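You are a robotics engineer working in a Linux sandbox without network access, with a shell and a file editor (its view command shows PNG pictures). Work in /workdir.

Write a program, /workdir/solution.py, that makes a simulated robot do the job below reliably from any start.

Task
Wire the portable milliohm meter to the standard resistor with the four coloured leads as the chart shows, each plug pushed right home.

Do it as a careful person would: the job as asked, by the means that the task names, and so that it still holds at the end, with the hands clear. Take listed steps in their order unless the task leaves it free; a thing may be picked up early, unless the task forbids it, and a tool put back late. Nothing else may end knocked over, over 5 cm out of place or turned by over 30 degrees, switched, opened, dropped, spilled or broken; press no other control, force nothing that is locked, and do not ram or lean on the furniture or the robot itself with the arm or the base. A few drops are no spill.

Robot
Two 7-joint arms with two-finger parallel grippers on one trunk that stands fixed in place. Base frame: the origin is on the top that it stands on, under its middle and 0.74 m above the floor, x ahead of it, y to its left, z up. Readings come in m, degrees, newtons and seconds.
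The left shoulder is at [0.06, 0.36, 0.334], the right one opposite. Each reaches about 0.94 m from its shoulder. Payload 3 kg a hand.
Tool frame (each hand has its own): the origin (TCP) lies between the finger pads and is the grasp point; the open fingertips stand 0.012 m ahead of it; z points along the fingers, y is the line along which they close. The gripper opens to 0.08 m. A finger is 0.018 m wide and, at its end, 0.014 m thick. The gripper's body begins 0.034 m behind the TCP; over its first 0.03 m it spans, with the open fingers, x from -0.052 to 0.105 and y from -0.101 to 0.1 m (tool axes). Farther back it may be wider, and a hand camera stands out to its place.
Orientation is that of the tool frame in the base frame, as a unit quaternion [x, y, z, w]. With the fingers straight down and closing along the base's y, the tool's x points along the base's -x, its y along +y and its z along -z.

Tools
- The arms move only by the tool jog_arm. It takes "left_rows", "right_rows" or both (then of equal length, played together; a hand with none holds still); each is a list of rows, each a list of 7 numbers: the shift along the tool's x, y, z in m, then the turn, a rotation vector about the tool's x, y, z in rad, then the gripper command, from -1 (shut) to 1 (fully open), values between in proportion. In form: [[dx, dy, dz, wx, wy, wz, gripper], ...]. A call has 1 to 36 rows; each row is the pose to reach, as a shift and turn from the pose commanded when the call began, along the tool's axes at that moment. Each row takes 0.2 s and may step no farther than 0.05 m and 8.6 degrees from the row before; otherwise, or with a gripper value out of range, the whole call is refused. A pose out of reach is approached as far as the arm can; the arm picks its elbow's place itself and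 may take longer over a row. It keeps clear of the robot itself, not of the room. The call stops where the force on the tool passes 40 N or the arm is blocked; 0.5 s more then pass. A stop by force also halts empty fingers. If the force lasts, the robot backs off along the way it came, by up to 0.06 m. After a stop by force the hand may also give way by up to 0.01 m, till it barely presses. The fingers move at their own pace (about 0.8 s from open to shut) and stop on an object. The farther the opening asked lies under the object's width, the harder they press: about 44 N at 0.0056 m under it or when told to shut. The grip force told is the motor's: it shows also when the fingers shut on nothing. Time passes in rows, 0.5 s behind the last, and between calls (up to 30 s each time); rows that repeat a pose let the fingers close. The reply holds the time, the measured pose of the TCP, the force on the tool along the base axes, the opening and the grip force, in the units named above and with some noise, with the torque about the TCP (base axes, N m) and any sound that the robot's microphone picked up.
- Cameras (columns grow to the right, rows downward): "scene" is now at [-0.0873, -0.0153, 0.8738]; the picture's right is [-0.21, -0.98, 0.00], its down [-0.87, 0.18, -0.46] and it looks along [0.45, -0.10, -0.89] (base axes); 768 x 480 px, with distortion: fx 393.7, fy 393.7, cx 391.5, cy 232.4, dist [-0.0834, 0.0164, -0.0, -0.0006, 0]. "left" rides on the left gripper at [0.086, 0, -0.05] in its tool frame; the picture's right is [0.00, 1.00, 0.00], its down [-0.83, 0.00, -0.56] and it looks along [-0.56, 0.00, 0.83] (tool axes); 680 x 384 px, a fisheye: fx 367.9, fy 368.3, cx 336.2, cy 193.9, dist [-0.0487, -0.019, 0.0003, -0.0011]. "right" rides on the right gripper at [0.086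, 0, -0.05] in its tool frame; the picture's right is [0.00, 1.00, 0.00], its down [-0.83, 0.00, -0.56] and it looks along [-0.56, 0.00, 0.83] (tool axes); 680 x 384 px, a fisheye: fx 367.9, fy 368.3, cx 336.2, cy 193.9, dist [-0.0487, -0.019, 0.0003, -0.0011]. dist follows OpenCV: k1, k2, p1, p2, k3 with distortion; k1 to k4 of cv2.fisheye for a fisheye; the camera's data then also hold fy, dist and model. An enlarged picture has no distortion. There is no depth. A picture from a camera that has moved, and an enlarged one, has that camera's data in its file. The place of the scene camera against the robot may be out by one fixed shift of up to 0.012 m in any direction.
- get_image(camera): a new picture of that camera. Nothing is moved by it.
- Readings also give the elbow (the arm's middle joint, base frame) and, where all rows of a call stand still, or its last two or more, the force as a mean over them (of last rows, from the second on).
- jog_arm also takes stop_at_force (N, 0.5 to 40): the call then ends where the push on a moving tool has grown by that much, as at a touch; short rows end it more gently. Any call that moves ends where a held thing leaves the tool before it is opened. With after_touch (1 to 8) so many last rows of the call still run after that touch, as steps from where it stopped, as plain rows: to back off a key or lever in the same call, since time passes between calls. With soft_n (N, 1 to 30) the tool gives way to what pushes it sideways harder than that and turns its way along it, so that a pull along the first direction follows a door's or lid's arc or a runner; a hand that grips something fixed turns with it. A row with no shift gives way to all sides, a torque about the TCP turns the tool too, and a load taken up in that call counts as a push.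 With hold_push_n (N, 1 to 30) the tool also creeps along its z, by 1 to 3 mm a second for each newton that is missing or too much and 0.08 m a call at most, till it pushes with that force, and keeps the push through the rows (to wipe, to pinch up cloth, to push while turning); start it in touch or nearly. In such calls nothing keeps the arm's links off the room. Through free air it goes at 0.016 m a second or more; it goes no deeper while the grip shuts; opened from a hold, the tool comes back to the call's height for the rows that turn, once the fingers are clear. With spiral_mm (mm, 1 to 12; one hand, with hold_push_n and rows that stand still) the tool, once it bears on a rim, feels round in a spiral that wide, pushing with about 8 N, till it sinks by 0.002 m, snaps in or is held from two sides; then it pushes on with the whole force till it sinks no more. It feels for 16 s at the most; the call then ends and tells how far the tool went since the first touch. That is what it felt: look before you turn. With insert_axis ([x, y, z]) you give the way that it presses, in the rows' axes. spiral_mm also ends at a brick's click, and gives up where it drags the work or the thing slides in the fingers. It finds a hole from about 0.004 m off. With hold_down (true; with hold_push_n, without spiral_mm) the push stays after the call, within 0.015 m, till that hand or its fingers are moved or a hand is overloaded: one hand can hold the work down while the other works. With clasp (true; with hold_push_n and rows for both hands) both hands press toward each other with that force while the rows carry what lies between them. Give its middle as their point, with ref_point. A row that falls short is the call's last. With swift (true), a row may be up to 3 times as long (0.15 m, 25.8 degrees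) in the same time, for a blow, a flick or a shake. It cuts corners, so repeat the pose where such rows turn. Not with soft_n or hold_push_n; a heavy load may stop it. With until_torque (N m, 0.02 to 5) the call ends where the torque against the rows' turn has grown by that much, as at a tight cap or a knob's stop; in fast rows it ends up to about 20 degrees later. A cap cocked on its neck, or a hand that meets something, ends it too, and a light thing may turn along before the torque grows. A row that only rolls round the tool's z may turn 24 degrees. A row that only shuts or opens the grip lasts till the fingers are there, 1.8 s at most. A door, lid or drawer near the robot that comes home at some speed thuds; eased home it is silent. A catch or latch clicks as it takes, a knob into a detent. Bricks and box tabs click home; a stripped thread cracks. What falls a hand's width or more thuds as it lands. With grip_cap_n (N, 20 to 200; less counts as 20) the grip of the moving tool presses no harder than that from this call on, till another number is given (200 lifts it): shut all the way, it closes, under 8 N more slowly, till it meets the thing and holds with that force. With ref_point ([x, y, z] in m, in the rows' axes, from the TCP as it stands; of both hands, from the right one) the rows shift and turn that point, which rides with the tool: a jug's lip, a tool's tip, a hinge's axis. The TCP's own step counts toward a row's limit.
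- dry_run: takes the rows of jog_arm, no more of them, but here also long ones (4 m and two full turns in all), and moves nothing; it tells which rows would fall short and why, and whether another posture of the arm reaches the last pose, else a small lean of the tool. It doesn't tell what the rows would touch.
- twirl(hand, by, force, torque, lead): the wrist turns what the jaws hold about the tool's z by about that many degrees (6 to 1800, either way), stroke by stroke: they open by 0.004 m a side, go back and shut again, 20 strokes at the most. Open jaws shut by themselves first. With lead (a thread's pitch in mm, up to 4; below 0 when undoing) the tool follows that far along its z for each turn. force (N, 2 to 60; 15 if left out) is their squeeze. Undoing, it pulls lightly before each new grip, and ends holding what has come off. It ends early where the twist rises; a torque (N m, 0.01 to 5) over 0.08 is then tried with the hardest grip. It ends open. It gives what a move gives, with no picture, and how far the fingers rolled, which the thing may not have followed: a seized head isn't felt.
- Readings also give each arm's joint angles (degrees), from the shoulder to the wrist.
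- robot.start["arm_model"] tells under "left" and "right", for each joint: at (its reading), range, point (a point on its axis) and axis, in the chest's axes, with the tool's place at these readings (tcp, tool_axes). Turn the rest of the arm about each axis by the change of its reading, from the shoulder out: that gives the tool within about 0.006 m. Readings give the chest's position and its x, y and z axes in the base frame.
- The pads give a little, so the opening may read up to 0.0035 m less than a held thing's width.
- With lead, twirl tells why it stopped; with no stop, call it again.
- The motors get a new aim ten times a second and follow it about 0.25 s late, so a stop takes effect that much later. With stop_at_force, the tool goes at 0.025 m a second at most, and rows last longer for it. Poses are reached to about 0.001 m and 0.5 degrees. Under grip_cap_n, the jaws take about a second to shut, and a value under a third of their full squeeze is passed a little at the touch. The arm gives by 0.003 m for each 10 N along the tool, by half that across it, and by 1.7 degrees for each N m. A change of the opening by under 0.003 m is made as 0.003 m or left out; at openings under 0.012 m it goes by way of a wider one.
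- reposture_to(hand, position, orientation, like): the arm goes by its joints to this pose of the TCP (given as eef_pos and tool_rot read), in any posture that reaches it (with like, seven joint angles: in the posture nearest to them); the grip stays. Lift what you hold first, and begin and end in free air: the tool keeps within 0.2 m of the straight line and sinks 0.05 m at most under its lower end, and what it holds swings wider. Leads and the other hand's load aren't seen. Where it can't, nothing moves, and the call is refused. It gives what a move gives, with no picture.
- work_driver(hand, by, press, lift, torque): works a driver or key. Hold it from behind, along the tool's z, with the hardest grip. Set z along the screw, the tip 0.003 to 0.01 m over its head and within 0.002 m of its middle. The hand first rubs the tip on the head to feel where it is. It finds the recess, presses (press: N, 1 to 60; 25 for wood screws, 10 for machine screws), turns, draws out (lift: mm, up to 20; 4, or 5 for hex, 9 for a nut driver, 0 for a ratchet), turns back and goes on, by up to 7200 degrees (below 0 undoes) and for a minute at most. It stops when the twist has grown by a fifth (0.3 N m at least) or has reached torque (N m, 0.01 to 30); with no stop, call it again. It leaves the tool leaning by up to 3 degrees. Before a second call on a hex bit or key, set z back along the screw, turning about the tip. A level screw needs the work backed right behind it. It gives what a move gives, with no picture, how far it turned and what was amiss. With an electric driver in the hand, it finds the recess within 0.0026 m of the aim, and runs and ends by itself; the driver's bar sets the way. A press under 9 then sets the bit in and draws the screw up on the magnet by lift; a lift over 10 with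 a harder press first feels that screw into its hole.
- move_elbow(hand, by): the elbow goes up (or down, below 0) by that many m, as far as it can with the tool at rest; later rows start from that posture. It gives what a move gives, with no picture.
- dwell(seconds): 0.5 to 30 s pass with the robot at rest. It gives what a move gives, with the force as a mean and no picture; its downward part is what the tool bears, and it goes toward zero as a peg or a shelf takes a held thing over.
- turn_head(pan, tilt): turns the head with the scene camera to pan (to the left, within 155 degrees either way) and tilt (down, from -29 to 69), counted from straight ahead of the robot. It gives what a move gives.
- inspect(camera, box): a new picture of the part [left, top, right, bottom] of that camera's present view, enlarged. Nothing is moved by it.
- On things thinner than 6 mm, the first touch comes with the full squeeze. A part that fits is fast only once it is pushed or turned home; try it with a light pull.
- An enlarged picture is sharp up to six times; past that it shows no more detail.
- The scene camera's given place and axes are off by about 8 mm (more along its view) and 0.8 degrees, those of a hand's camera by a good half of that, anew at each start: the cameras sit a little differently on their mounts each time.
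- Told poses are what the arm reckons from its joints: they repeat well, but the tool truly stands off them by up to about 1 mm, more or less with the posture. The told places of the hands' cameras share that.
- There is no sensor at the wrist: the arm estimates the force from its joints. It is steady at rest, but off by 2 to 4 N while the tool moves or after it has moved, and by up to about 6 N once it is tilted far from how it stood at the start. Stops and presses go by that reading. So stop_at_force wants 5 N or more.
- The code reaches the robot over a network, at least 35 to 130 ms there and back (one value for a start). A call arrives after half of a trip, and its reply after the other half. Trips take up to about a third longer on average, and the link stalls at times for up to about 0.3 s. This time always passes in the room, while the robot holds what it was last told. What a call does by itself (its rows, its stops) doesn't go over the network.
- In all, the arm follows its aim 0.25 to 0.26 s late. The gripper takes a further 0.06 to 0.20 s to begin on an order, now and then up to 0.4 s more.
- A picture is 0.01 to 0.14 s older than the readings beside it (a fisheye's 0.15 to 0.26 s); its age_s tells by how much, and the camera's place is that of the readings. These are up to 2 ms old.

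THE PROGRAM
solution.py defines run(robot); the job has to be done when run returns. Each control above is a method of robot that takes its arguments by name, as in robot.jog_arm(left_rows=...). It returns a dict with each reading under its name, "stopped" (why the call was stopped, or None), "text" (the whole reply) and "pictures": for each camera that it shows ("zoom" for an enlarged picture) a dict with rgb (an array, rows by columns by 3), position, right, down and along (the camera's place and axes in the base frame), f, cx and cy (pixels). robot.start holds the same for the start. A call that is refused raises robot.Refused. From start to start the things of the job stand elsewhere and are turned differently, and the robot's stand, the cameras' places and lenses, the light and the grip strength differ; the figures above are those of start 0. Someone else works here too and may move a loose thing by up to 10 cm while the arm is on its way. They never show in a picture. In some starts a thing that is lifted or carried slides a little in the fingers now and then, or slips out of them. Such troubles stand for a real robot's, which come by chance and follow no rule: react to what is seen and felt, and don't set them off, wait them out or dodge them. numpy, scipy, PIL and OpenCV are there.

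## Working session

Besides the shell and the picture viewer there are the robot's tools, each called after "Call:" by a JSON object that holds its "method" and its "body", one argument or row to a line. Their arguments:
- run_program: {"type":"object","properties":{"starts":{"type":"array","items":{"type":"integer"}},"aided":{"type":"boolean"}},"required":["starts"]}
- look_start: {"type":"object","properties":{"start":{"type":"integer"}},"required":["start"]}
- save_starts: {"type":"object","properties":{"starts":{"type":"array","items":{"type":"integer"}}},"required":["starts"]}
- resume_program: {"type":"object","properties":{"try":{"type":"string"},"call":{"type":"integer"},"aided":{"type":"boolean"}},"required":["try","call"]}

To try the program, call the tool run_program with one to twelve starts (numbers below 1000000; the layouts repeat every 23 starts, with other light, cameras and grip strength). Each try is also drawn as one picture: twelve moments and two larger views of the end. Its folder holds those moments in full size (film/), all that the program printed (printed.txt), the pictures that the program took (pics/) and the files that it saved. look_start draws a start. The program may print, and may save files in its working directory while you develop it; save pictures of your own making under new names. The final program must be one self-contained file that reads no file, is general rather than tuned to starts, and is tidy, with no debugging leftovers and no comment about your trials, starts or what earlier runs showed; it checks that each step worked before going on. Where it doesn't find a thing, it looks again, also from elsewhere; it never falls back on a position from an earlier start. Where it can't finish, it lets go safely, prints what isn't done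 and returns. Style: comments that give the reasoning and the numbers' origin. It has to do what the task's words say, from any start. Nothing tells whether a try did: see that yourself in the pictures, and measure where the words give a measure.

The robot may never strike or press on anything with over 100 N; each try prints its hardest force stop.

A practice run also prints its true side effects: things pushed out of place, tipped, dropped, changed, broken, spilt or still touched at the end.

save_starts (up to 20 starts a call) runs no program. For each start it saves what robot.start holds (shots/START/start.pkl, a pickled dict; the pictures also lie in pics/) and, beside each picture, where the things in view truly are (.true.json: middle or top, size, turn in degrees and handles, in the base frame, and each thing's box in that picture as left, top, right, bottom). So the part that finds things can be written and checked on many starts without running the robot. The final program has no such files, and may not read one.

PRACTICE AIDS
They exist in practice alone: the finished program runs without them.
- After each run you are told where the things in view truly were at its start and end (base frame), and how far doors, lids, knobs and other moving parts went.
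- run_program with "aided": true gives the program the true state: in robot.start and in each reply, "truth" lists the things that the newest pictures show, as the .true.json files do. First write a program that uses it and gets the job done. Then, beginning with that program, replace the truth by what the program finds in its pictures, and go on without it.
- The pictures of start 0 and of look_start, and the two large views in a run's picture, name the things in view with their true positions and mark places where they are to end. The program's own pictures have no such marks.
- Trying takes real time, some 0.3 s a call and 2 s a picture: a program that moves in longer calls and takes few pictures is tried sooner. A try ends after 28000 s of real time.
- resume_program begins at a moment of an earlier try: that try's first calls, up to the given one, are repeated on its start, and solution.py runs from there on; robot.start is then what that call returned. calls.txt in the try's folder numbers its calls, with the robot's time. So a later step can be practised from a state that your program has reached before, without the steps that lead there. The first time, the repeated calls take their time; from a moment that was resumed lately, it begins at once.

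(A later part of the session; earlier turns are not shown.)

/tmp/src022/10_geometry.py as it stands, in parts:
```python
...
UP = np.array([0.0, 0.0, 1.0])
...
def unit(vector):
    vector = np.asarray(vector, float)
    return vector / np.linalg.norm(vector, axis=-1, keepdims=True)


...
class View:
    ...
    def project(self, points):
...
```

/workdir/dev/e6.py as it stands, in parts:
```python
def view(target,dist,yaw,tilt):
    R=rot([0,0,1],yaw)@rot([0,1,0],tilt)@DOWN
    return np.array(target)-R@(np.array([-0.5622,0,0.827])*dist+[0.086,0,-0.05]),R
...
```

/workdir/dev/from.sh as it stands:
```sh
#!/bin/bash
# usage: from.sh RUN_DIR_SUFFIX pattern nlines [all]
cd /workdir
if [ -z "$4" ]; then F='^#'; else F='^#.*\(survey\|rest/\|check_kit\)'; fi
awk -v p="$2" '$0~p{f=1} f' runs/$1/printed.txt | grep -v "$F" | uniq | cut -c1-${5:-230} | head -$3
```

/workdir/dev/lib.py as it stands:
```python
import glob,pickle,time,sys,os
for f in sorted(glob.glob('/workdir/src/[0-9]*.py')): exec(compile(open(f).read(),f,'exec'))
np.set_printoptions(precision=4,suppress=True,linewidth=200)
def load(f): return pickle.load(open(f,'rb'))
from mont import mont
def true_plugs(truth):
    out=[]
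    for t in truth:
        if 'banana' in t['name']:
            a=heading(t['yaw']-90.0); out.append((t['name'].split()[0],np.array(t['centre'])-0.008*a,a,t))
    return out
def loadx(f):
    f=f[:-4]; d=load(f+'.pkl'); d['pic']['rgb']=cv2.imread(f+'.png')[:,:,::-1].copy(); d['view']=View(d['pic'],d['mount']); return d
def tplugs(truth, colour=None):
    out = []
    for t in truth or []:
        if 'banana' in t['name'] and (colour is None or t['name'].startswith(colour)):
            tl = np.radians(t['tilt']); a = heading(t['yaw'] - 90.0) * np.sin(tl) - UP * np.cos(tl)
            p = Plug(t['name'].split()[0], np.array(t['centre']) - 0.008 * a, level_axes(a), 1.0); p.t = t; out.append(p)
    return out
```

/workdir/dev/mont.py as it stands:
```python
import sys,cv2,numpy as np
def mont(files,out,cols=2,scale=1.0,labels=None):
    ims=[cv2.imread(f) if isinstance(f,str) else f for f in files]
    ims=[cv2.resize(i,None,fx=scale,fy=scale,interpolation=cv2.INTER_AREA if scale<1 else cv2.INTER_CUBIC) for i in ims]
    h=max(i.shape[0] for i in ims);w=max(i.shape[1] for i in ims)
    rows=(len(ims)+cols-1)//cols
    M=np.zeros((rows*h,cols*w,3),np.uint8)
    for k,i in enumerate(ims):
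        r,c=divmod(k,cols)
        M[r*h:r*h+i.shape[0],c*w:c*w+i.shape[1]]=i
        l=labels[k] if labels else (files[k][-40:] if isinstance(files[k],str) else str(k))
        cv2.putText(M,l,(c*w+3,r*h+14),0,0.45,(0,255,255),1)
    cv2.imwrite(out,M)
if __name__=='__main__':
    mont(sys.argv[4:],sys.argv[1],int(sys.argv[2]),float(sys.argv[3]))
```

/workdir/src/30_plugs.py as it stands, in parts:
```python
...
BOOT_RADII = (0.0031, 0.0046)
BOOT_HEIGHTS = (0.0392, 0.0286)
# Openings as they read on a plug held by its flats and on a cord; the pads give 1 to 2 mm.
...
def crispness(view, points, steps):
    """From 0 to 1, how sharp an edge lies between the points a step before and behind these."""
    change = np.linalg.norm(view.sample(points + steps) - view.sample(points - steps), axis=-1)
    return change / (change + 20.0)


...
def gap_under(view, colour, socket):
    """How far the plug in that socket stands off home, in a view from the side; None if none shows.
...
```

```bash
cd /workdir/dev && cat > t28.py <<'E'
from lib import *
rows=pickle.load(open('/tmp/gaps.pkl','rb'))
out=[];ims=[]
for r in rows:
    d=loadx(r['f']); view=d['view']; socket=r['s']
    toward = unit((view.origin - socket) * (1, 1, 0)); across = np.cross(UP, toward)
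    gaps = np.arange(-0.0025, 0.003, 0.0001); res=[]
    for height, radius in zip((0.040,0.030), BOOT_RADII):
        rims = (socket + radius * toward + (height + gaps)[:, None, None] * UP + np.linspace(-0.9, 0.9, 15)[:, None] * radius * across)
        res.append(gaps[crispness(view, rims, 0.0002 * UP).mean(1).argmax()]*1000)
    BOOT_HEIGHTS=(0.0404,0.030)
    g=gap_under(view,r['colour'],socket)
    print(r['f'][8:33],r['colour'],r['name'],np.round(res,1),g and round(g*1000,1),r['T'] and r['T']['centre'][2], np.round(view.origin-socket,3))
    im=d['pic']['rgb'][:,:,::-1].copy()
    for h,rad in ((0.040,0.0031),(0.030,0.0046),(0,0.006),(0,0.0093)):
        p=view.project(socket+rad*toward+h*UP); cv2.circle(im,(int(round(p[0])),int(round(p[1]))),2,(255,0,255),-1)
    ims.append(im)
for i,im in enumerate(ims[::4]): cv2.imwrite('/tmp/g%02d.png'%i,im)
E
python3 t28.py; python3 mont.py /tmp/m.png 4 0.7 /tmp/g0[0-7].png
```

```text
024_start11/x101_left_pus yellow U+ [ 0.3 -0.3] 1.1 0.075 [ 0.131 -0.001  0.055]
024_start11/x205_left_pus yellow P1 [ 0.2 -0.4] 1.0 0.075 [ 0.131 -0.001  0.056]
024_start11/x272_right_pu green P2 [ 0.6 -0.1] 1.4 0.075 [ 0.136 -0.003  0.062]
024_start11/x282_right_pu green P2 [ 0.5 -0.1] 1.3 0.075 [ 0.136 -0.003  0.061]
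024_start11/x404_right_pu green U- [ 0.3 -0.1] 1.3 0.075 [ 0.136 -0.003  0.061]
024_start21/x104_left_pus yellow U+ [0.6 0.1] 1.5 0.075 [ 0.14  -0.     0.061]
024_start21/x194_left_pus yellow P1 [0.9 0.3] 1.7 0.075 [0.141 0.    0.06 ]
024_start21/x204_left_pus yellow P1 [1.  0.4] 1.8 0.075 [ 0.14  -0.001  0.061]
024_start21/x214_left_pus yellow P1 [0.9 0.3] 1.7 0.075 [ 0.141 -0.001  0.061]
024_start21/x224_left_pus yellow P1 [ 1.2 -1.2] 1.9 0.075 [0.141 0.    0.062]
024_start21/x235_left_pus yellow P1 [ 1.1 -1.1] 1.9 0.075 [ 0.141 -0.001  0.062]
024_start21/x315_right_pu green P2 [ 0.5 -0.1] 1.3 0.075 [0.129 0.001 0.053]
024_start21/x606_right_pu green U- [ 0.7 -0. ] 1.5 0.075 [ 0.129 -0.     0.054]
024_start21/x618_right_pu green U- [ 0.7 -0. ] 1.4 0.075 [0.129 0.001 0.054]
024_start21/x628_right_pu green U- [ 0.2 -0.4] 1.0 0.075 [0.129 0.    0.053]
024_start7/x100_left_push yellow U+ [0.8 0.3] 1.6 0.075 [ 0.137 -0.001  0.064]
024_start7/x191_left_push yellow P1 [1.  0.5] 1.8 0.075 [ 0.137 -0.001  0.063]
024_start7/x201_left_push yellow P1 [0.7 0.3] 1.6 0.075 [ 0.138 -0.002  0.065]
024_start7/x211_left_push yellow P1 [1.  0.4] 1.8 0.075 [ 0.138 -0.002  0.066]
024_start7/x221_left_push yellow P1 [0.8 0.2] 1.6 0.075 [ 0.138 -0.002  0.064]
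024_start7/x231_left_push yellow P1 [1.  0.4] 1.8 0.075 [ 0.137 -0.002  0.066]
024_start7/x309_right_pus green P2 [ 0.1 -0.3] 1.1 0.075 [ 0.123 -0.     0.055]
024_start7/x843_right_pus green U- [0.7 0.1] 1.5 0.075 [ 0.122 -0.     0.054]
024_start7/x853_right_pus green U- [0.7 0.1] 1.5 0.075 [0.122 0.001 0.055]
024_start7/x863_right_pus green U- [ 0.7 -0. ] 1.5 0.075 [0.122 0.    0.054]
024_start7/x873_right_pus green U- [ 0.4 -0.2] 1.2 0.075 [0.122 0.    0.055]
024_start8/x121_left_push yellow U+ [ 0.4 -0.2] 1.2 0.075 [ 0.132 -0.004  0.062]
024_start8/x173_left_push yellow P1 [ 0.6 -0.1] 1.3 0.075 [ 0.133 -0.002  0.062]
024_start8/x241_right_pus green P2 [0.8 0.1] 1.5 0.075 [ 0.126 -0.002  0.06 ]
024_start8/x251_right_pus green P2 [ 0.5 -0.2] 1.2 0.075 [ 0.125 -0.002  0.061]
```

View /tmp/m.png

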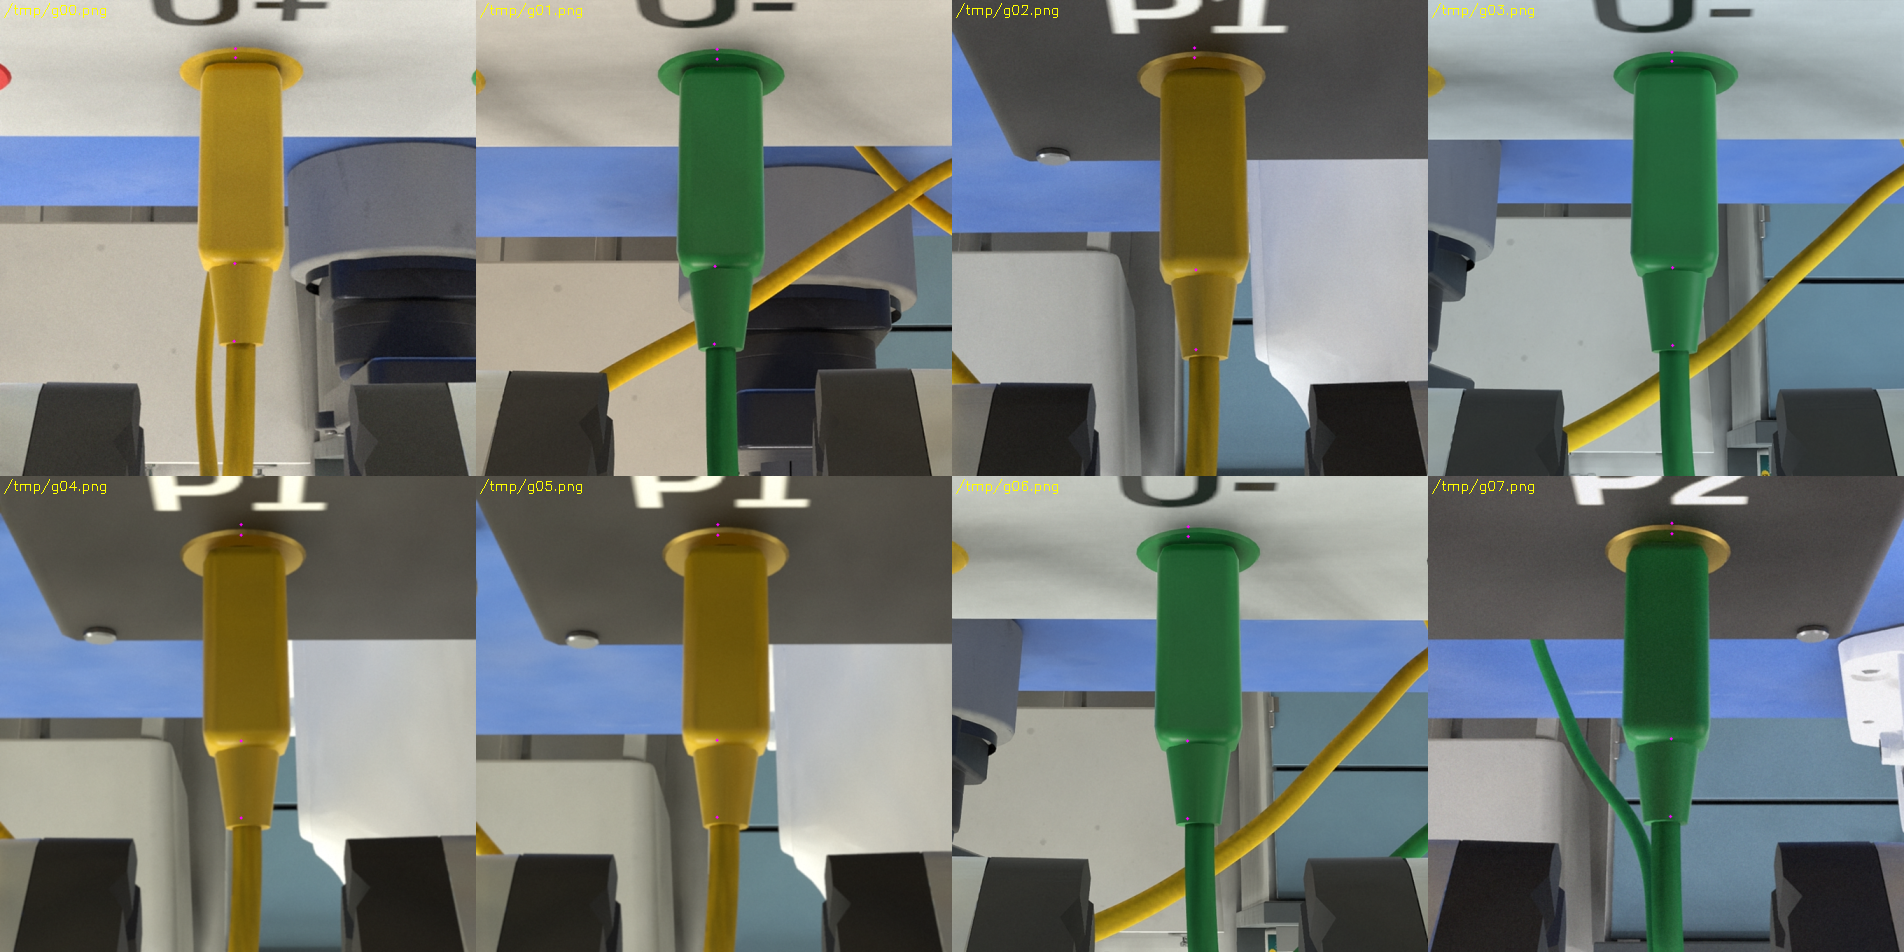

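```bash
cd /workdir && sed -i 's/BOOT_HEIGHTS = (0.0392, 0.0286)/BOOT_HEIGHTS = (0.0406, 0.030)/' src/30_plugs.py && bash dev/from.sh 024_start8 "===== green" 60 "" 330; grep -h HANG runs/024*/printed.txt
```

```text
===== green P2 right
      T [0.297, -0.565, 0.11] -5 11 | [0.456, -0.542, 0.558] 169 41
HANG [ 0.398  -0.5012  0.006 ] [  0.4526  -0.5404   0.58   170.       0.    ]
      T [0.242, -0.429, 0.006] 54 90 | [0.288, -0.201, 0.146] 169 1
SEEN 40 s53 [-1.5 14.8] own [array([-0.3,  0.4])] acr 2 
      T [0.242, -0.429, 0.006] -75 90 | [0.289, -0.2, 0.095] -180 0
SIDE -0.3 0.0 0.79 True
LEFT [-0.  -0.1 11.7]
      T [0.242, -0.429, 0.006] -77 90 | [0.289, -0.2, 0.075] -180 0
GAP 1.5 snap
      T [0.242, -0.429, 0.006] -77 90 | [0.29, -0.2, 0.075] -180 1
GAP 1.2 snap
      T [0.242, -0.429, 0.006] -77 90 | [0.29, -0.2, 0.075] -180 1
BARE ['I+', 'I-', 'U-'] [ 0.3168  0.0497 -0.0677]
      T [0.242, -0.429, 0.006] -77 90 | [0.29, -0.2, 0.075] -180 1
BARE ['C1', 'C2'] [ 0.3166 -0.1605 -0.0359]
      T [0.242, -0.429, 0.006] -77 90 | [0.29, -0.2, 0.075] -180 1
SURVEY -1 0.31 [('green', [0.239, -0.42, 0.006], 90, 0.79), ('black', [0.28, -0.413, 0.006], 20, 0.85), ('black', [0.292, -0.452, 0.006], 20, 0.84)]
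      T [0.242, -0.429, 0.006] -77 90 | [0.29, -0.2, 0.075] -180 1
SURVEY 1 0.31 [('red', [0.316, 0.415, 0.006], -10, 0.82), ('red', [0.311, 0.379, 0.006], 0, 0.75)]
      T [0.242, -0.429, 0.006] -77 90 | [0.29, -0.2, 0.075] -180 1
SURVEY 0 0.31 []
      T [0.242, -0.429, 0.006] -77 90 | [0.29, -0.2, 0.075] -180 1
SURVEY -1 0.38 [('green', [0.242, -0.42, 0.006], 90, 0.82), ('black', [0.292, -0.452, 0.006], 20, 0.76), ('black', [0.282, -0.413, 0.006], 20, 0.63), ('black', [0.281, -0.455, 0.006], 20, 0.46)]
      T [0.242, -0.429, 0.006] -77 90 | [0.29, -0.2, 0.075] -180 1
SURVEY 1 0.38 [('red', [0.315, 0.415, 0.006], -10, 0.89), ('red', [0.312, 0.381, 0.006], -10, 0.78)]
      T [0.242, -0.429, 0.006] -77 90 | [0.29, -0.2, 0.075] -180 1
SURVEY 0 0.38 []
      T [0.242, -0.429, 0.006] -77 90 | [0.29, -0.2, 0.075] -180 1
SURVEY -1 0.22 [('green', [0.24, -0.422, 0.006], 90, 0.69), ('black', [0.281, -0.413, 0.006], 20, 0.82), ('black', [0.293, -0.452, 0.006], 20, 0.82)]
      T [0.242, -0.429, 0.006] -77 90 | [0.29, -0.2, 0.075] -180 1
SURVEY 1 0.22 [('red', [0.315, 0.414, 0.006], -10, 0.81), ('red', [0.312, 0.38, 0.006], 0, 0.76)]
      T [0.242, -0.429, 0.006] -77 90 | [0.29, -0.2, 0.075] -180 1
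SURVEY 0 0.22 []
Setback: the green lead could not be reached
      T [0.242, -0.429, 0.006] -77 90 | [0.29, -0.2, 0.075] -180 1
BARE ['I+', 'I-', 'U-'] [ 0.3168  0.0497 -0.0677]
      T [0.242, -0.429, 0.006] -77 90 | [0.29, -0.2, 0.075] -180 1
BARE ['C1', 'C2'] [ 0.3166 -0.1605 -0.0359]
      T [0.242, -0.429, 0.006] -77 90 | [0.29, -0.2, 0.075] -180 1
SURVEY -1 0.31 [('green', [0.239, -0.42, 0.006], 90, 0.76), ('black', [0.28, -0.413, 0.006], 20, 0.83), ('black', [0.293, -0.452, 0.006], 20, 0.8)]
      T [0.242, -0.429, 0.006] -77 90 | [0.29, -0.2, 0.075] -180 1
SURVEY 1 0.31 [('red', [0.315, 0.415, 0.006], -10, 0.86), ('red', [0.311, 0.379, 0.006], 0, 0.74)]
      T [0.242, -0.429, 0.006] -77 90 | [0.29, -0.2, 0.075] -180 1
SURVEY 0 0.31 []
      T [0.242, -0.429, 0.006] -77 90 | [0.29, -0.2, 0.075] -180 1
SURVEY -1 0.38 [('green', [0.238, -0.42, 0.006], 90, 0.8), ('black', [0.292, -0.451, 0.006], 20, 0.74), ('black', [0.281, -0.413, 0.006], 20, 0.68)]
      T [0.242, -0.429, 0.006] -77 90 | [0.29, -0.2, 0.075] -180 1
SURVEY 1 0.38 [('red', [0.315, 0.415, 0.006], -10, 0.89), ('red', [0.311, 0.381, 0.006], -10, 0.81)]
      T [0.242, -0.429, 0.006] -77 90 | [0.29, -0.2, 0.075] -180 1
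SURVEY 0 0.38 [('black', [0.373, -0.237, 0.05], -170, 0.36), ('black', [0.563, -0.196, 0.04], 80, 0.34)]
      T [0.242, -0.429, 0.006] -77 90 | [0.29, -0.2, 0.075] -180 1
SURVEY -1 0.22 [('green', [0.239, -0.421, 0.006], 90, 0.71), ('black', [0.281, -0.413, 0.006], 20, 0.82), ('black', [0.293, -0.451, 0.006], 20, 0.81)]
      T [0.242, -0.429, 0.006] -77 90 | [0.29, -0.2, 0.075] -180 1
SURVEY 1 0.22 [('red', [0.315, 0.415, 0.006], -10, 0.81), ('red', [0.313, 0.379, 0.006], 0, 0.77)]
      T [0.242, -0.429, 0.006] -77 90 | [0.29, -0.2, 0.075] -180 1
SURVEY 0 0.22 []
Setback: the green lead could not be reached
      T [0.242, -0.429, 0.006] -77 90 | [0.29, -0.2, 0.075] -180 1
BARE ['I+', 'I-', 'U-'] [ 0.3168  0.0497 -0.0677]
HANG [0.4046 0.4108 0.006 ] [   0.4569    0.4584    0.58   -160.        0.    ]
HANG [ 0.3979 -0.5006  0.006 ] [  0.4526  -0.5398   0.58   170.       0.    ]
HANG [0.3417 0.2237 0.006 ] [   0.3941    0.2714    0.58   -160.        0.    ]
HANG [ 0.3349 -0.613   0.006 ] [  0.3896  -0.6522   0.58   170.       0.    ]
HANG [0.1767 0.2374 0.006 ] [   0.213     0.2837    0.58   -160.        0.    ]
HANG [ 0.3354 -0.6135  0.006 ] [  0.39    -0.6527   0.58   170.       0.    ]
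HANG [0.3913 0.3729 0.006 ] [   0.4436    0.4205    0.58   -160.        0.    ]
HANG [ 0.398  -0.5012  0.006 ] [  0.4526  -0.5404   0.58   170.       0.    ]
```

```bash
cd /workdir && python3 dev/mont.py /tmp/m.png 3 0.8 runs/024_start*/x*_scene_carry_first.png
```

```text
(no output)
```

View /tmp/m.png

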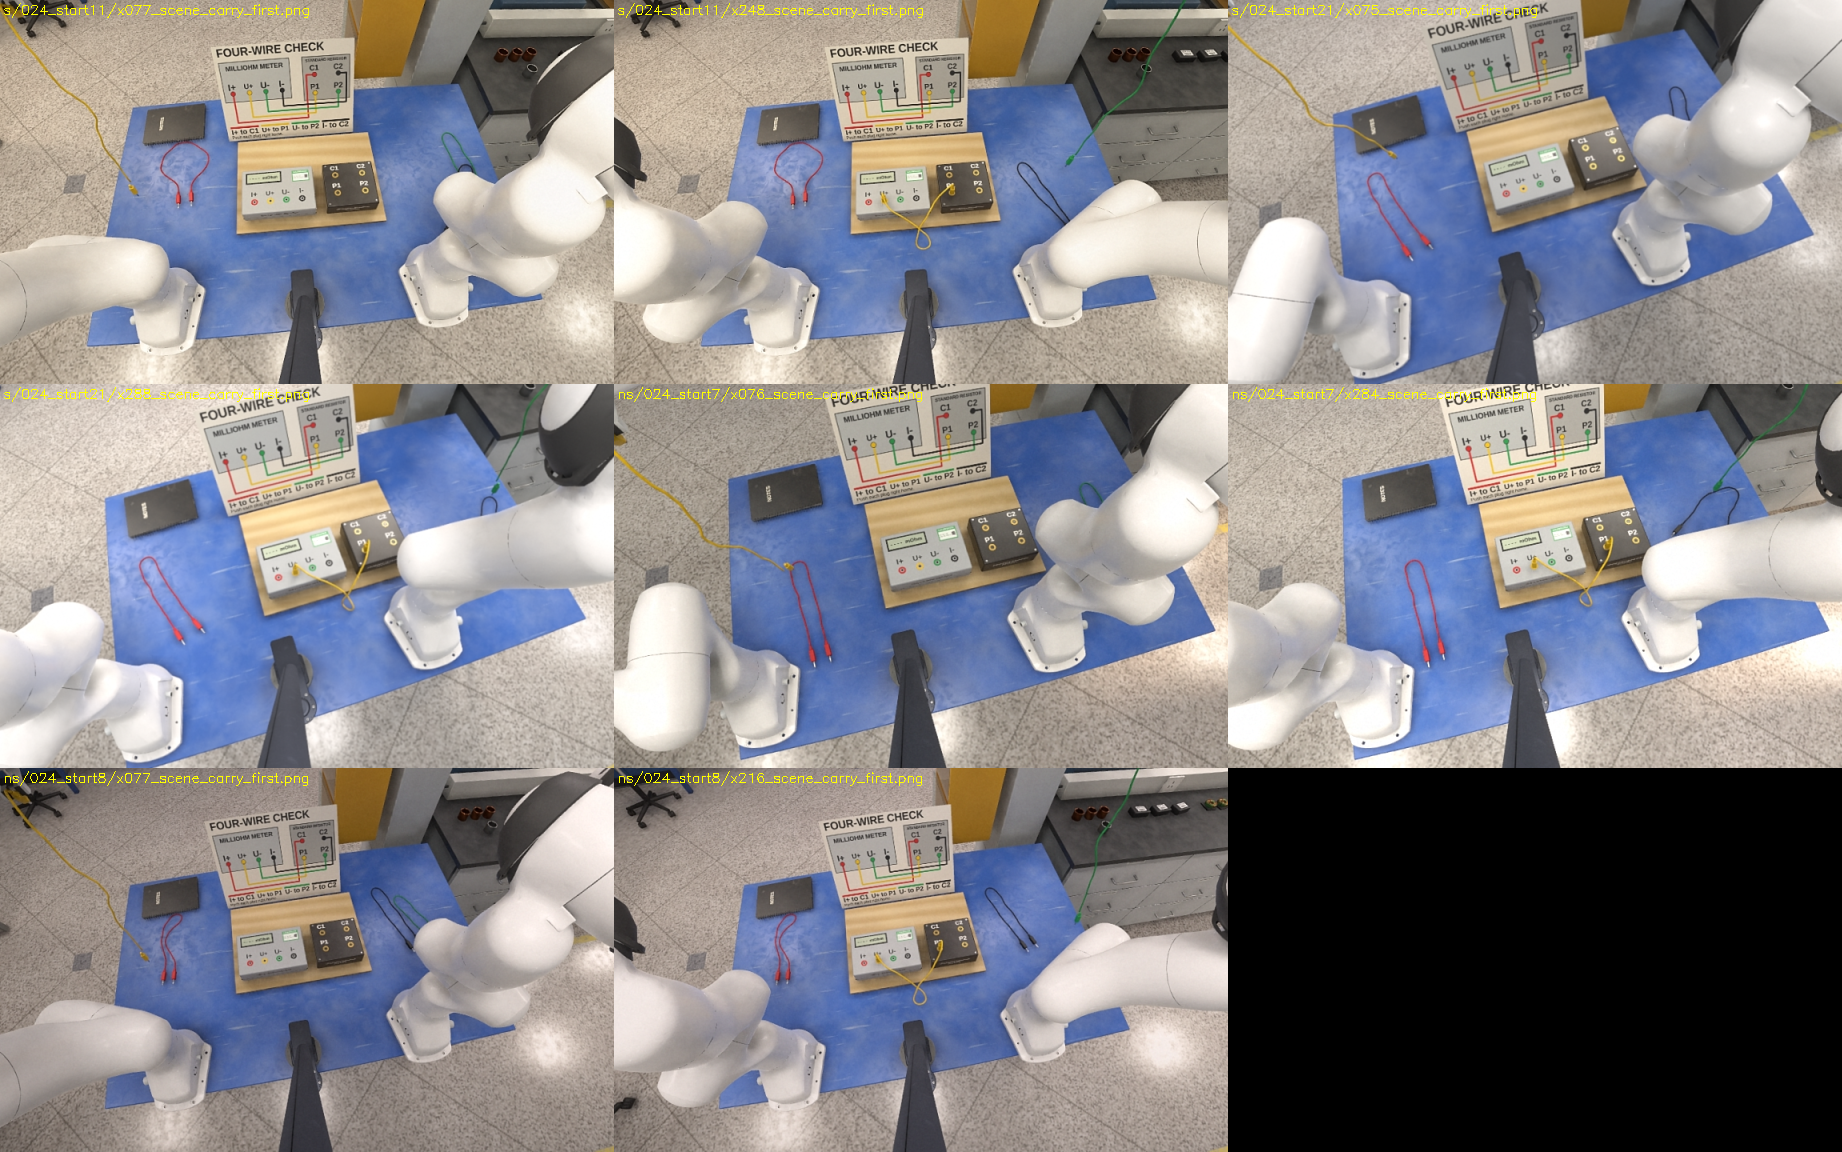

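```bash
cd /workdir && for s in 11 21 7 8; do echo == $s; grep -v "^#" runs/024_start$s/printed.txt | grep -B1 -A1 HANG; grep "carry_first" runs/024_start$s/printed.txt | cut -c1-200; done
```

```text
== 11
      T [0.462, 0.459, 0.56] -159 41 | [0.343, 0.45, 0.102] 14 6
HANG [0.4046 0.4108 0.006 ] [   0.4569    0.4584    0.58   -160.        0.    ]
      T [0.282, 0.072, 0.146] -160 1 | [0.286, 0.322, 0.006] -82 90
--
      T [0.455, -0.541, 0.558] 168 40 | [0.342, -0.479, 0.101] -24 7
HANG [ 0.3979 -0.5006  0.006 ] [  0.4526  -0.5398   0.58   170.       0.    ]
      T [0.287, -0.2, 0.147] 168 1 | [0.274, -0.356, 0.006] -165 87
#73 carry_first/jog_ t=100.2 w=100 l 16  [0.3397, 0.4665, 0.58] F [-0.5, 0.4, 0.3] w 0.0112 q [30, -43, -24, 114, -22, 115, -26] 
#74 carry_first/jog_ t=104.6 w=111 l 19  [0.4576, 0.4569, 0.58] F [-0.1, 0.5, 1.0] w 0.0112 q [76, -53, -46, 102, -39, 114, -135] 
#75 carry_first/move t=106.8 w=116 l 0  [0.4577, 0.4568, 0.5801] F [2.3, 0.4, -0.2] w 0.0112 q [8, -24, -15, 106, -6, 98, -167] 
#76 carry_first/dwel t=107.8 w=119 None
#77 carry_first/get_ t=107.8 w=120 x077_scene_carry_first
#78 carry_first/jog_ t=111.8 w=130 l 15  [0.2885, 0.0787, 0.2076] F [0.1, -0.5, -0.5] w 0.0112 q [28, -7, 8, 147, 36, 69, -146] 
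#245 carry_first/jog_ t=352.4 w=550 r 16  [0.3525, -0.5409, 0.5799] F [0.2, 0.2, -0.9] w 0.0112 q [-2, -35, -14, 114, -18, 103, -72] 
#246 carry_first/jog_ t=356.1 w=560 r 16  [0.4521, -0.5402, 0.5791] F [1.1, -0.3, -0.4] w 0.0112 q [31, -28, -39, 102, -18, 100, -178] 
#247 carry_first/dwel t=357.2 w=563 None
#248 carry_first/get_ t=357.2 w=564 x248_scene_carry_first
#249 carry_first/jog_ t=361.6 w=576 r 15  [0.2987, -0.2006, 0.2116] F [-0.1, 0.7, 1.5] w 0.0112 q [45, -14, -24, 152, 16, 76, -155] 
== 21
      T [0.408, 0.222, 0.096] 38 11 | [0.4, 0.275, 0.56] -159 47
HANG [0.3417 0.2237 0.006 ] [   0.3941    0.2714    0.58   -160.        0.    ]
      T [0.337, 0.102, 0.006] 128 89 | [0.235, -0.077, 0.145] -160 9
--
      T [0.306, -0.68, 0.096] -2 6 | [0.396, -0.653, 0.557] 169 40
HANG [ 0.3349 -0.613   0.006 ] [  0.3896  -0.6522   0.58   170.       0.    ]
      T [0.218, -0.577, 0.006] -129 90 | [0.239, -0.35, 0.143] 169 0
#72 carry_first/jog_ t=105.1 w=108 l 17  [0.2567, 0.2341, 0.5793] F [-0.6, 0.0, -0.9] w 0.0112 q [76, -50, -19, 119, -14, 119, 2] 
#73 carry_first/jog_ t=108.8 w=117 l 16  [0.3934, 0.2721, 0.5798] F [-3.1, -1.1, -2.1] w 0.0112 q [112, -68, -36, 109, -43, 126, -91] 
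#74 carry_first/dwel t=109.9 w=120 None
#75 carry_first/get_ t=109.9 w=120 x075_scene_carry_first
#76 carry_first/jog_ t=114.2 w=130 l 15  [0.2413, -0.0715, 0.2097] F [-0.8, -0.1, 0.2] w 0.0112 q [149, -78, -91, 135, -45, 62, -69] 
#284 carry_first/jog_ t=415.4 w=654 r 17  [0.2449, -0.6523, 0.581] F [0.1, 0.4, -1.4] w 0.0112 q [-18, -41, -20, 117, -23, 99, -104] 
#285 carry_first/jog_ t=419.1 w=663 r 16  [0.3887, -0.6527, 0.5791] F [0.3, -1.3, -1.4] w 0.0112 q [18, -28, -42, 101, -18, 100, -194] 
#286 carry_first/move t=420.6 w=667 r 0  [0.3893, -0.6523, 0.5793] F [0.9, -1.3, -2.2] w 0.0112 q [-13, -20, -22, 101, -7, 97, -205] 
#287 carry_first/dwel t=421.6 w=670 None
#288 carry_first/get_ t=421.6 w=670 x288_scene_carry_first
#289 carry_first/jog_ t=425.3 w=679 r 15  [0.277, -0.3503, 0.2095] F [1.4, 0.5, -0.1] w 0.0112 q [-1, -21, -1, 160, 5, 81, -174] 
== 7
      T [0.277, 0.238, 0.094] 33 7 | [0.287, 0.285, 0.556] -159 40
HANG [0.1767 0.2374 0.006 ] [   0.213     0.2837    0.58   -160.        0.    ]
      T [0.237, 0.099, 0.006] 145 87 | [0.233, -0.078, 0.143] -160 9
--
      T [0.394, -0.654, 0.557] 169 42 | [0.332, -0.61, 0.093] -25 3
HANG [ 0.3354 -0.6135  0.006 ] [  0.39    -0.6527   0.58   170.       0.    ]
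      T [0.24, -0.35, 0.144] 170 6 | [0.267, -0.544, 0.006] -53 90
#73 carry_first/jog_ t=105.2 w=108 l 16  [0.275, 0.2756, 0.5801] F [0.5, -0.4, -1.0] w 0.0112 q [44, -47, -11, 119, -7, 117, 6] 
#74 carry_first/jog_ t=109.6 w=118 l 19  [0.2836, 0.2837, 0.5793] F [0.4, 0.2, 0.0] w 0.0112 q [91, -66, -25, 121, -26, 121, -93] 
#75 carry_first/dwel t=110.6 w=120 None
#76 carry_first/get_ t=110.6 w=121 x076_scene_carry_first
#77 carry_first/jog_ t=114.2 w=130 l 15  [0.2398, -0.0756, 0.2103] F [1.4, -0.4, 0.9] w 0.0112 q [152, -41, -95, 137, -3, 48, -100] 
#280 carry_first/jog_ t=415.2 w=656 r 16  [0.2733, -0.6389, 0.5795] F [0.4, 0.1, -1.3] w 0.0112 q [-14, -39, -19, 116, -23, 100, -93] ['heard: thud']
#281 carry_first/jog_ t=418.9 w=665 r 16  [0.3906, -0.6529, 0.5795] F [-1.4, 2.0, -1.1] w 0.0112 q [22, -29, -45, 100, -20, 101, -193] 
#282 carry_first/move t=420.2 w=669 r 0  [0.3905, -0.6529, 0.5795] F [-1.4, 1.1, -1.7] w 0.0112 q [-1, -22, -31, 101, -11, 98, -201] 
#283 carry_first/dwel t=421.3 w=671 None
#284 carry_first/get_ t=421.3 w=672 x284_scene_carry_first
#285 carry_first/jog_ t=425.1 w=682 r 15  [0.2791, -0.3507, 0.2089] F [0.5, 0.7, -0.2] w 0.0112 q [9, -21, -11, 159, 2, 80, -172] 
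== 8
      T [0.447, 0.421, 0.559] -159 40 | [0.352, 0.424, 0.098] 14 4
HANG [0.3913 0.3729 0.006 ] [   0.4436    0.4205    0.58   -160.        0.    ]
      T [0.281, 0.072, 0.146] -159 0 | [0.281, 0.298, 0.008] -19 73
--
      T [0.297, -0.565, 0.11] -5 11 | [0.456, -0.542, 0.558] 169 41
HANG [ 0.398  -0.5012  0.006 ] [  0.4526  -0.5404   0.58   170.       0.    ]
      T [0.242, -0.429, 0.006] 54 90 | [0.288, -0.201, 0.146] 169 1
#73 carry_first/jog_ t=98.6 w=98 l 16  [0.334, 0.4208, 0.5805] F [0.8, -2.0, -1.3] w 0.0113 q [48, -52, -24, 118, -29, 117, -52] 
#74 carry_first/jog_ t=101.7 w=105 l 13  [0.444, 0.4196, 0.5791] F [0.4, -0.2, -0.3] w 0.0113 q [82, -58, -43, 105, -40, 117, -126] 
#75 carry_first/move t=103.8 w=110 l 0  [0.4442, 0.4197, 0.5789] F [0.8, 0.6, -0.8] w 0.0113 q [19, -29, -19, 109, -9, 99, -159] 
#76 carry_first/dwel t=104.9 w=113 None
#77 carry_first/get_ t=104.9 w=114 x077_scene_carry_first
#78 carry_first/jog_ t=108.5 w=123 l 15  [0.2887, 0.0762, 0.2106] F [0.9, 1.3, -1.0] w 0.0113 q [37, -7, -1, 147, 35, 69, -145] 
#213 carry_first/jog_ t=278.7 w=393 r 16  [0.3608, -0.544, 0.5804] F [1.0, 0.4, -0.3] w 0.0113 q [0, -36, -16, 114, -19, 101, -85] 
#214 carry_first/jog_ t=282.4 w=404 r 16  [0.4518, -0.5407, 0.5793] F [0.0, 2.1, 0.7] w 0.0113 q [30, -28, -39, 102, -18, 100, -178] 
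#215 carry_first/dwel t=283.5 w=406 None
#216 carry_first/get_ t=283.5 w=407 x216_scene_carry_first
#217 carry_first/jog_ t=287.1 w=418 r 15  [0.2972, -0.2029, 0.21] F [3.4, 1.2, 1.6] w 0.0113 q [44, -14, -24, 153, 16, 75, -156] 
```

```bash
cd /workdir && grep -B12 -A3 "fell short" runs/024_start21/printed.txt | cut -c1-260; grep -B12 -A3 "fell short" runs/024_start7/printed.txt | cut -c1-260
```

```text
#103 push_home/dwel t=142.4 w=189 None
#104 push_home/insp t=142.4 w=190 x104_left_push_home
      T [0.336, 0.102, 0.006] 128 89 | [0.232, -0.078, 0.075] -180 0
GAP 1.5 snap
#105 push_home/jog_ t=144.6 w=191 l 8 {'stop_at_force': 10.0} [0.2418, -0.0766, 0.0954] F [0.3, -1.4, 0.4] w 0.0222 q [162, -75, -104, 128, -52, 64, -87] 
#106 push_home/jog_ t=146.0 w=194 l 2  [0.2416, -0.0771, 0.0957] F [0.0, -2.1, 0.1] w 0.0112 q [162, -75, -104, 128, -52, 64, -87] 
#107 press/jog_ t=149.3 w=204 l 18 {'hold_push_n': 21.0} [0.2413, -0.0801, 0.0953] F [-3.7, -3.1, 18.3] w 0.0112 q [165, -88, -98, 120, -60, 84, -95] ['left hand out of reach, approached as far as the arm can: row 14 (row 14: joint 1, 2 at its end (1 is at the
#108 press/jog_ t=151.2 w=209 l 6 {'hold_push_n': 30.0} [0.2416, -0.0803, 0.0952] F [-2.8, -1.9, 28.6] w 0.0112 q [164, -98, -94, 120, -67, 92, -92] 
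#109 press/jog_ t=151.9 w=211 l 1  [0.2415, -0.0802, 0.0952] F [-5.0, -6.7, 15.1] w 0.0112 q [164, -98, -94, 120, -67, 91, -92] 
#110 let_go/jog_ t=153.5 w=214 l 2  [0.2415, -0.0802, 0.0952] F [-1.6, -1.2, 0.3] w 0.0222 q [164, -98, -94, 120, -67, 91, -92] 
#111 let_go/jog_ t=154.2 w=214 l 1  [0.2415, -0.0802, 0.0952] F [-1.4, -1.0, 0.3] w 0.0222 q [164, -98, -94, 120, -67, 91, -92] ['left hand out of reach, approached as far as the arm can: row 1 (row 1: joint 1, 2 at its end (1 is at the shoulder); short by 0.0
#112 let_go/dwel t=155.3 w=215 None
Setback: the left arm fell short of its goal
#113 lift/jog_ t=156.6 w=216 l 5  [0.2417, -0.0786, 0.1101] F [0.2, -1.3, -0.4] w 0.0222 q [164, -98, -92, 120, -66, 93, -91] ['left hand out of reach, approached as far as the arm can: row 4 (row 4: joint 1, 2 at its end (1 is at the shoulder); short by 0.005
#114 lift/jog_ t=157.4 w=216 l 6  [0.242, -0.0777, 0.1298] F [-1.2, -0.8, -0.5] w 0.0222 q [164, -99, -90, 120, -65, 95, -90] ['left hand out of reach, approached as far as the arm can: row 1 (row 1: joint 1, 2 at its end (1 is at the shoulder); short by 0.014
#115 lift/dwel t=158.4 w=217 None
Setback: the left arm fell short of its goal
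#116 lift/jog_ t=160.0 w=219 r 5  [0.3033, -0.2741, 0.2232] F [0.5, -1.5, -3.8] w 0.08 q [-41, 14, 18, 153, 49, 107, 13] 
#117 lift/jog_ t=161.2 w=220 r 3  [0.3033, -0.2739, 0.2804] F [0.7, -0.4, -2.7] w 0.08 q [-42, 2, 18, 155, 52, 115, 18] 
#118 rest/repo t=163.1 w=221 r 0  [0.2119, -0.686, 0.334] F [1.6, 0.0, -1.7] w 0.08 q [-63, -20, -2, 137, 0, 83, 1] 
#99 push_home/dwel t=138.1 w=176 None
#100 push_home/insp t=138.1 w=177 x100_left_push_home
      T [0.237, 0.098, 0.007] -166 87 | [0.232, -0.078, 0.075] -180 0
GAP 1.6 snap
#101 push_home/jog_ t=140.3 w=179 l 8 {'stop_at_force': 10.0} [0.2415, -0.0775, 0.0959] F [1.1, -1.8, 0.3] w 0.0221 q [164, -67, -107, 128, -44, 58, -92] 
#102 push_home/jog_ t=141.7 w=181 l 2  [0.2415, -0.0775, 0.096] F [0.8, -1.7, 0.2] w 0.0112 q [164, -67, -107, 128, -44, 58, -92] 
#103 press/jog_ t=145.0 w=191 l 18 {'hold_push_n': 21.0} [0.2417, -0.0802, 0.0959] F [-2.1, 0.6, 18.1] w 0.0112 q [165, -87, -99, 120, -60, 83, -95] ['left hand out of reach, approached as far as the arm can: row 14 (row 14: joint 1, 2 at its end (1 is at the 
#104 press/jog_ t=146.8 w=195 l 6 {'hold_push_n': 30.0} [0.242, -0.0804, 0.0957] F [-3.7, -0.1, 30.3] w 0.0112 q [164, -98, -94, 120, -67, 91, -92] 
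#105 press/jog_ t=147.6 w=197 l 1  [0.2419, -0.0802, 0.0957] F [-2.6, -7.0, 11.1] w 0.0112 q [164, -98, -94, 120, -67, 91, -92] 
#106 let_go/jog_ t=149.2 w=199 l 2  [0.2419, -0.0802, 0.0957] F [0.5, -0.6, -0.7] w 0.0224 q [164, -98, -94, 120, -67, 91, -92] 
#107 let_go/jog_ t=149.9 w=199 l 1  [0.2419, -0.0802, 0.0957] F [0.6, -0.8, -1.0] w 0.0224 q [164, -98, -94, 120, -67, 91, -92] ['left hand out of reach, approached as far as the arm can: row 1 (row 1: joint 1, 2 at its end (1 is at the shoulder); short by 0.0
#108 let_go/dwel t=150.9 w=200 None
Setback: the left arm fell short of its goal
#109 lift/jog_ t=153.4 w=201 l 6  [0.2422, -0.0794, 0.1205] F [1.6, -0.2, -0.1] w 0.0224 q [164, -99, -91, 120, -66, 94, -90] 
#110 lift/jog_ t=154.9 w=203 l 5  [0.2421, -0.0779, 0.143] F [2.0, -1.3, 1.0] w 0.0224 q [164, -96, -90, 120, -62, 94, -90] ['left hand out of reach, approached as far as the arm can: row 1 (row 1: joint 1 at its end (1 is at the shoulder); short by 0.023 m an
#111 lift/dwel t=156.0 w=203 None
Setback: the left arm fell short of its goal
#112 lift/jog_ t=157.5 w=204 r 5  [0.3045, -0.2749, 0.2238] F [0.7, -0.8, 1.9] w 0.0801 q [-41, 14, 17, 153, 49, 107, 14] 
#113 lift/jog_ t=158.7 w=205 r 3  [0.3042, -0.2746, 0.2799] F [-0.1, 0.1, -2.3] w 0.0801 q [-41, 2, 17, 155, 52, 115, 19] 
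#114 rest/repo t=160.8 w=207 r 0  [0.2115, -0.6865, 0.334] F [0.9, 0.5, -2.7] w 0.0801 q [-63, -20, -2, 137, 0, 83, 1] 
```

```bash
cd /workdir && bash dev/from.sh 024_start21 "===== green" 70 "" 330
```

```text
===== green P2 right
      T [0.306, -0.68, 0.096] -2 6 | [0.396, -0.653, 0.557] 169 40
HANG [ 0.3349 -0.613   0.006 ] [  0.3896  -0.6522   0.58   170.       0.    ]
      T [0.218, -0.577, 0.006] -129 90 | [0.239, -0.35, 0.143] 169 0
SEEN 40 s51 [ 0.7 16.9] own [array([ 0.6, -0.4])] acr 2 
      T [0.219, -0.577, 0.006] 101 90 | [0.24, -0.35, 0.096] 179 0
SIDE 0.5 -0.2 0.83 True
LEFT [-0.  -0.2 10.4]
      T [0.219, -0.577, 0.006] 104 90 | [0.24, -0.351, 0.075] -180 1
GAP 1.3 snap
      T [0.219, -0.577, 0.006] 103 90 | [0.24, -0.351, 0.075] -180 0
BARE ['I+', 'I-', 'U-'] [ 0.2673 -0.0995 -0.0547]
      T [0.219, -0.577, 0.006] 103 90 | [0.24, -0.351, 0.075] -180 0
BARE ['C1', 'C2'] [ 0.2672 -0.3099 -0.011 ]
      T [0.219, -0.577, 0.006] 103 90 | [0.24, -0.351, 0.075] -180 0
SURVEY -1 0.31 [('green', [0.216, -0.569, 0.006], 100, 0.74), ('black', [0.125, -0.564, 0.006], -40, 0.77), ('black', [0.111, -0.584, 0.006], -30, 0.57)]
TOW Grasp Plug 6.6 [ 0.216 -0.569  0.006] right 180.0 25.0
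      T [0.219, -0.577, 0.006] 102 90 | [0.24, -0.351, 0.075] -180 0
      T [0.349, -0.612, 0.006] 140 90 | [0.24, -0.351, 0.075] -180 0
SURVEY -1 0.31 [('green', [0.344, -0.606, 0.006], 140, 0.91), ('black', [0.128, -0.565, 0.006], -40, 0.74), ('black', [0.113, -0.584, 0.006], -40, 0.6)]
TOW Grasp Plug 4.2 [ 0.344 -0.606  0.006] right 0.0 0.0
      T [0.349, -0.612, 0.006] 140 90 | [0.24, -0.351, 0.075] -180 0
      T [0.343, -0.621, 0.006] 135 90 | [0.24, -0.351, 0.075] -179 0
SURVEY -1 0.31 [('green', [0.338, -0.616, 0.006], 130, 0.73), ('black', [0.127, -0.564, 0.006], -40, 0.76), ('black', [0.111, -0.584, 0.006], -40, 0.61)]
TOW Grasp Plug 5.6 [ 0.338 -0.616  0.006] right 0.0 0.0
      T [0.343, -0.621, 0.006] 135 90 | [0.24, -0.351, 0.075] -179 0
      T [0.342, -0.62, 0.006] 136 90 | [0.24, -0.351, 0.075] -179 0
SURVEY -1 0.31 [('green', [0.338, -0.614, 0.006], 140, 0.72), ('black', [0.128, -0.565, 0.006], -40, 0.79), ('black', [0.113, -0.583, 0.006], -40, 0.59)]
TOW Grasp Plug 5.7 [ 0.338 -0.614  0.006] right 0.0 0.0
      T [0.342, -0.62, 0.006] 136 90 | [0.24, -0.351, 0.075] -178 0
Setback: the green plug does not come to lie where it can be taken
      T [0.346, -0.618, 0.006] 140 90 | [0.24, -0.351, 0.075] -178 0
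BARE ['I+', 'I-', 'U-'] [ 0.2673 -0.0995 -0.0547]
      T [0.346, -0.618, 0.006] 140 90 | [0.24, -0.351, 0.075] -178 0
BARE ['C1', 'C2'] [ 0.2672 -0.3099 -0.011 ]
      T [0.346, -0.618, 0.006] 140 90 | [0.24, -0.351, 0.075] -178 0
SURVEY -1 0.31 [('green', [0.341, -0.612, 0.006], 140, 0.93), ('black', [0.127, -0.564, 0.006], -40, 0.79), ('black', [0.113, -0.584, 0.006], -40, 0.58)]
TOW Grasp Plug 4.1 [ 0.341 -0.612  0.006] right 0.0 0.0
      T [0.346, -0.618, 0.006] 140 90 | [0.24, -0.351, 0.075] -177 0
      T [0.343, -0.62, 0.006] 136 90 | [0.24, -0.351, 0.075] -177 0
SURVEY -1 0.31 [('green', [0.339, -0.614, 0.006], 140, 0.7), ('black', [0.127, -0.564, 0.006], -40, 0.77), ('black', [0.113, -0.584, 0.006], -40, 0.59)]
TOW Grasp Plug 5.9 [ 0.339 -0.614  0.006] right 0.0 0.0
      T [0.343, -0.62, 0.006] 136 90 | [0.24, -0.351, 0.075] -177 0
      T [0.346, -0.618, 0.006] 141 90 | [0.24, -0.351, 0.075] -176 0
SURVEY -1 0.31 [('green', [0.341, -0.613, 0.006], 140, 0.89), ('black', [0.127, -0.564, 0.006], -40, 0.79), ('black', [0.111, -0.584, 0.006], -40, 0.62)]
TOW Grasp Plug 4.4 [ 0.341 -0.613  0.006] right 0.0 0.0
      T [0.346, -0.618, 0.006] 141 90 | [0.24, -0.351, 0.075] -176 0
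      T [0.36, -0.596, 0.006] 155 90 | [0.24, -0.351, 0.075] -176 0
SURVEY -1 0.31 [('green', [0.354, -0.593, 0.006], 150, 0.69), ('black', [0.128, -0.565, 0.006], -40, 0.78), ('black', [0.111, -0.584, 0.006], -30, 0.6)]
OPTION Grasp Plug 5.1 [ 0.354 -0.593  0.006] right 12.0 43.0
      T [0.36, -0.596, 0.006] 155 90 | [0.24, -0.351, 0.075] -176 0
===== green U- right
      T [0.235, -0.123, 0.143] 160 11 | [0.24, -0.351, 0.075] -176 0
SEEN 58 s53 [ 3.6 16.5] own [array([ 0.5, -0.6])] acr 3 
Setback: the green plug has turned too far in the fingers
      T [0.336, -0.623, 0.007] 113 78 | [0.24, -0.351, 0.075] -176 0
BARE ['I+', 'I-', 'U-'] [ 0.2673 -0.0995 -0.0547]
      T [0.336, -0.623, 0.007] 113 78 | [0.24, -0.351, 0.075] -176 0
BARE ['C1', 'C2'] [ 0.2672 -0.3099 -0.011 ]
      T [0.336, -0.623, 0.007] 113 78 | [0.24, -0.351, 0.075] -176 0
SURVEY -1 0.31 [('green', [0.334, -0.616, 0.006], 110, 0.71), ('black', [0.126, -0.564, 0.006], -40, 0.77), ('black', [0.114, -0.584, 0.006], -40, 0.58)]
OPTION Grasp Plug 2.3 [ 0.334 -0.616  0.006] right 0.0 50.0
      T [0.336, -0.623, 0.007] 113 78 | [0.24, -0.351, 0.075] -176 0
===== green U- right
      T [0.232, -0.121, 0.145] 160 13 | [0.24, -0.351, 0.075] -176 0
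SEEN 27 s47 [ 0.5 14.9] own [array([ 0.7, -0.6])] acr 3 
      T [0.233, -0.123, 0.096] -180 0 | [0.24, -0.351, 0.075] -176 0
SIDE 0.5 -0.1 0.98 True
LEFT [-0.  -0.1 10.4]
      T [0.233, -0.123, 0.075] -179 1 | [0.24, -0.351, 0.075] -177 0
```

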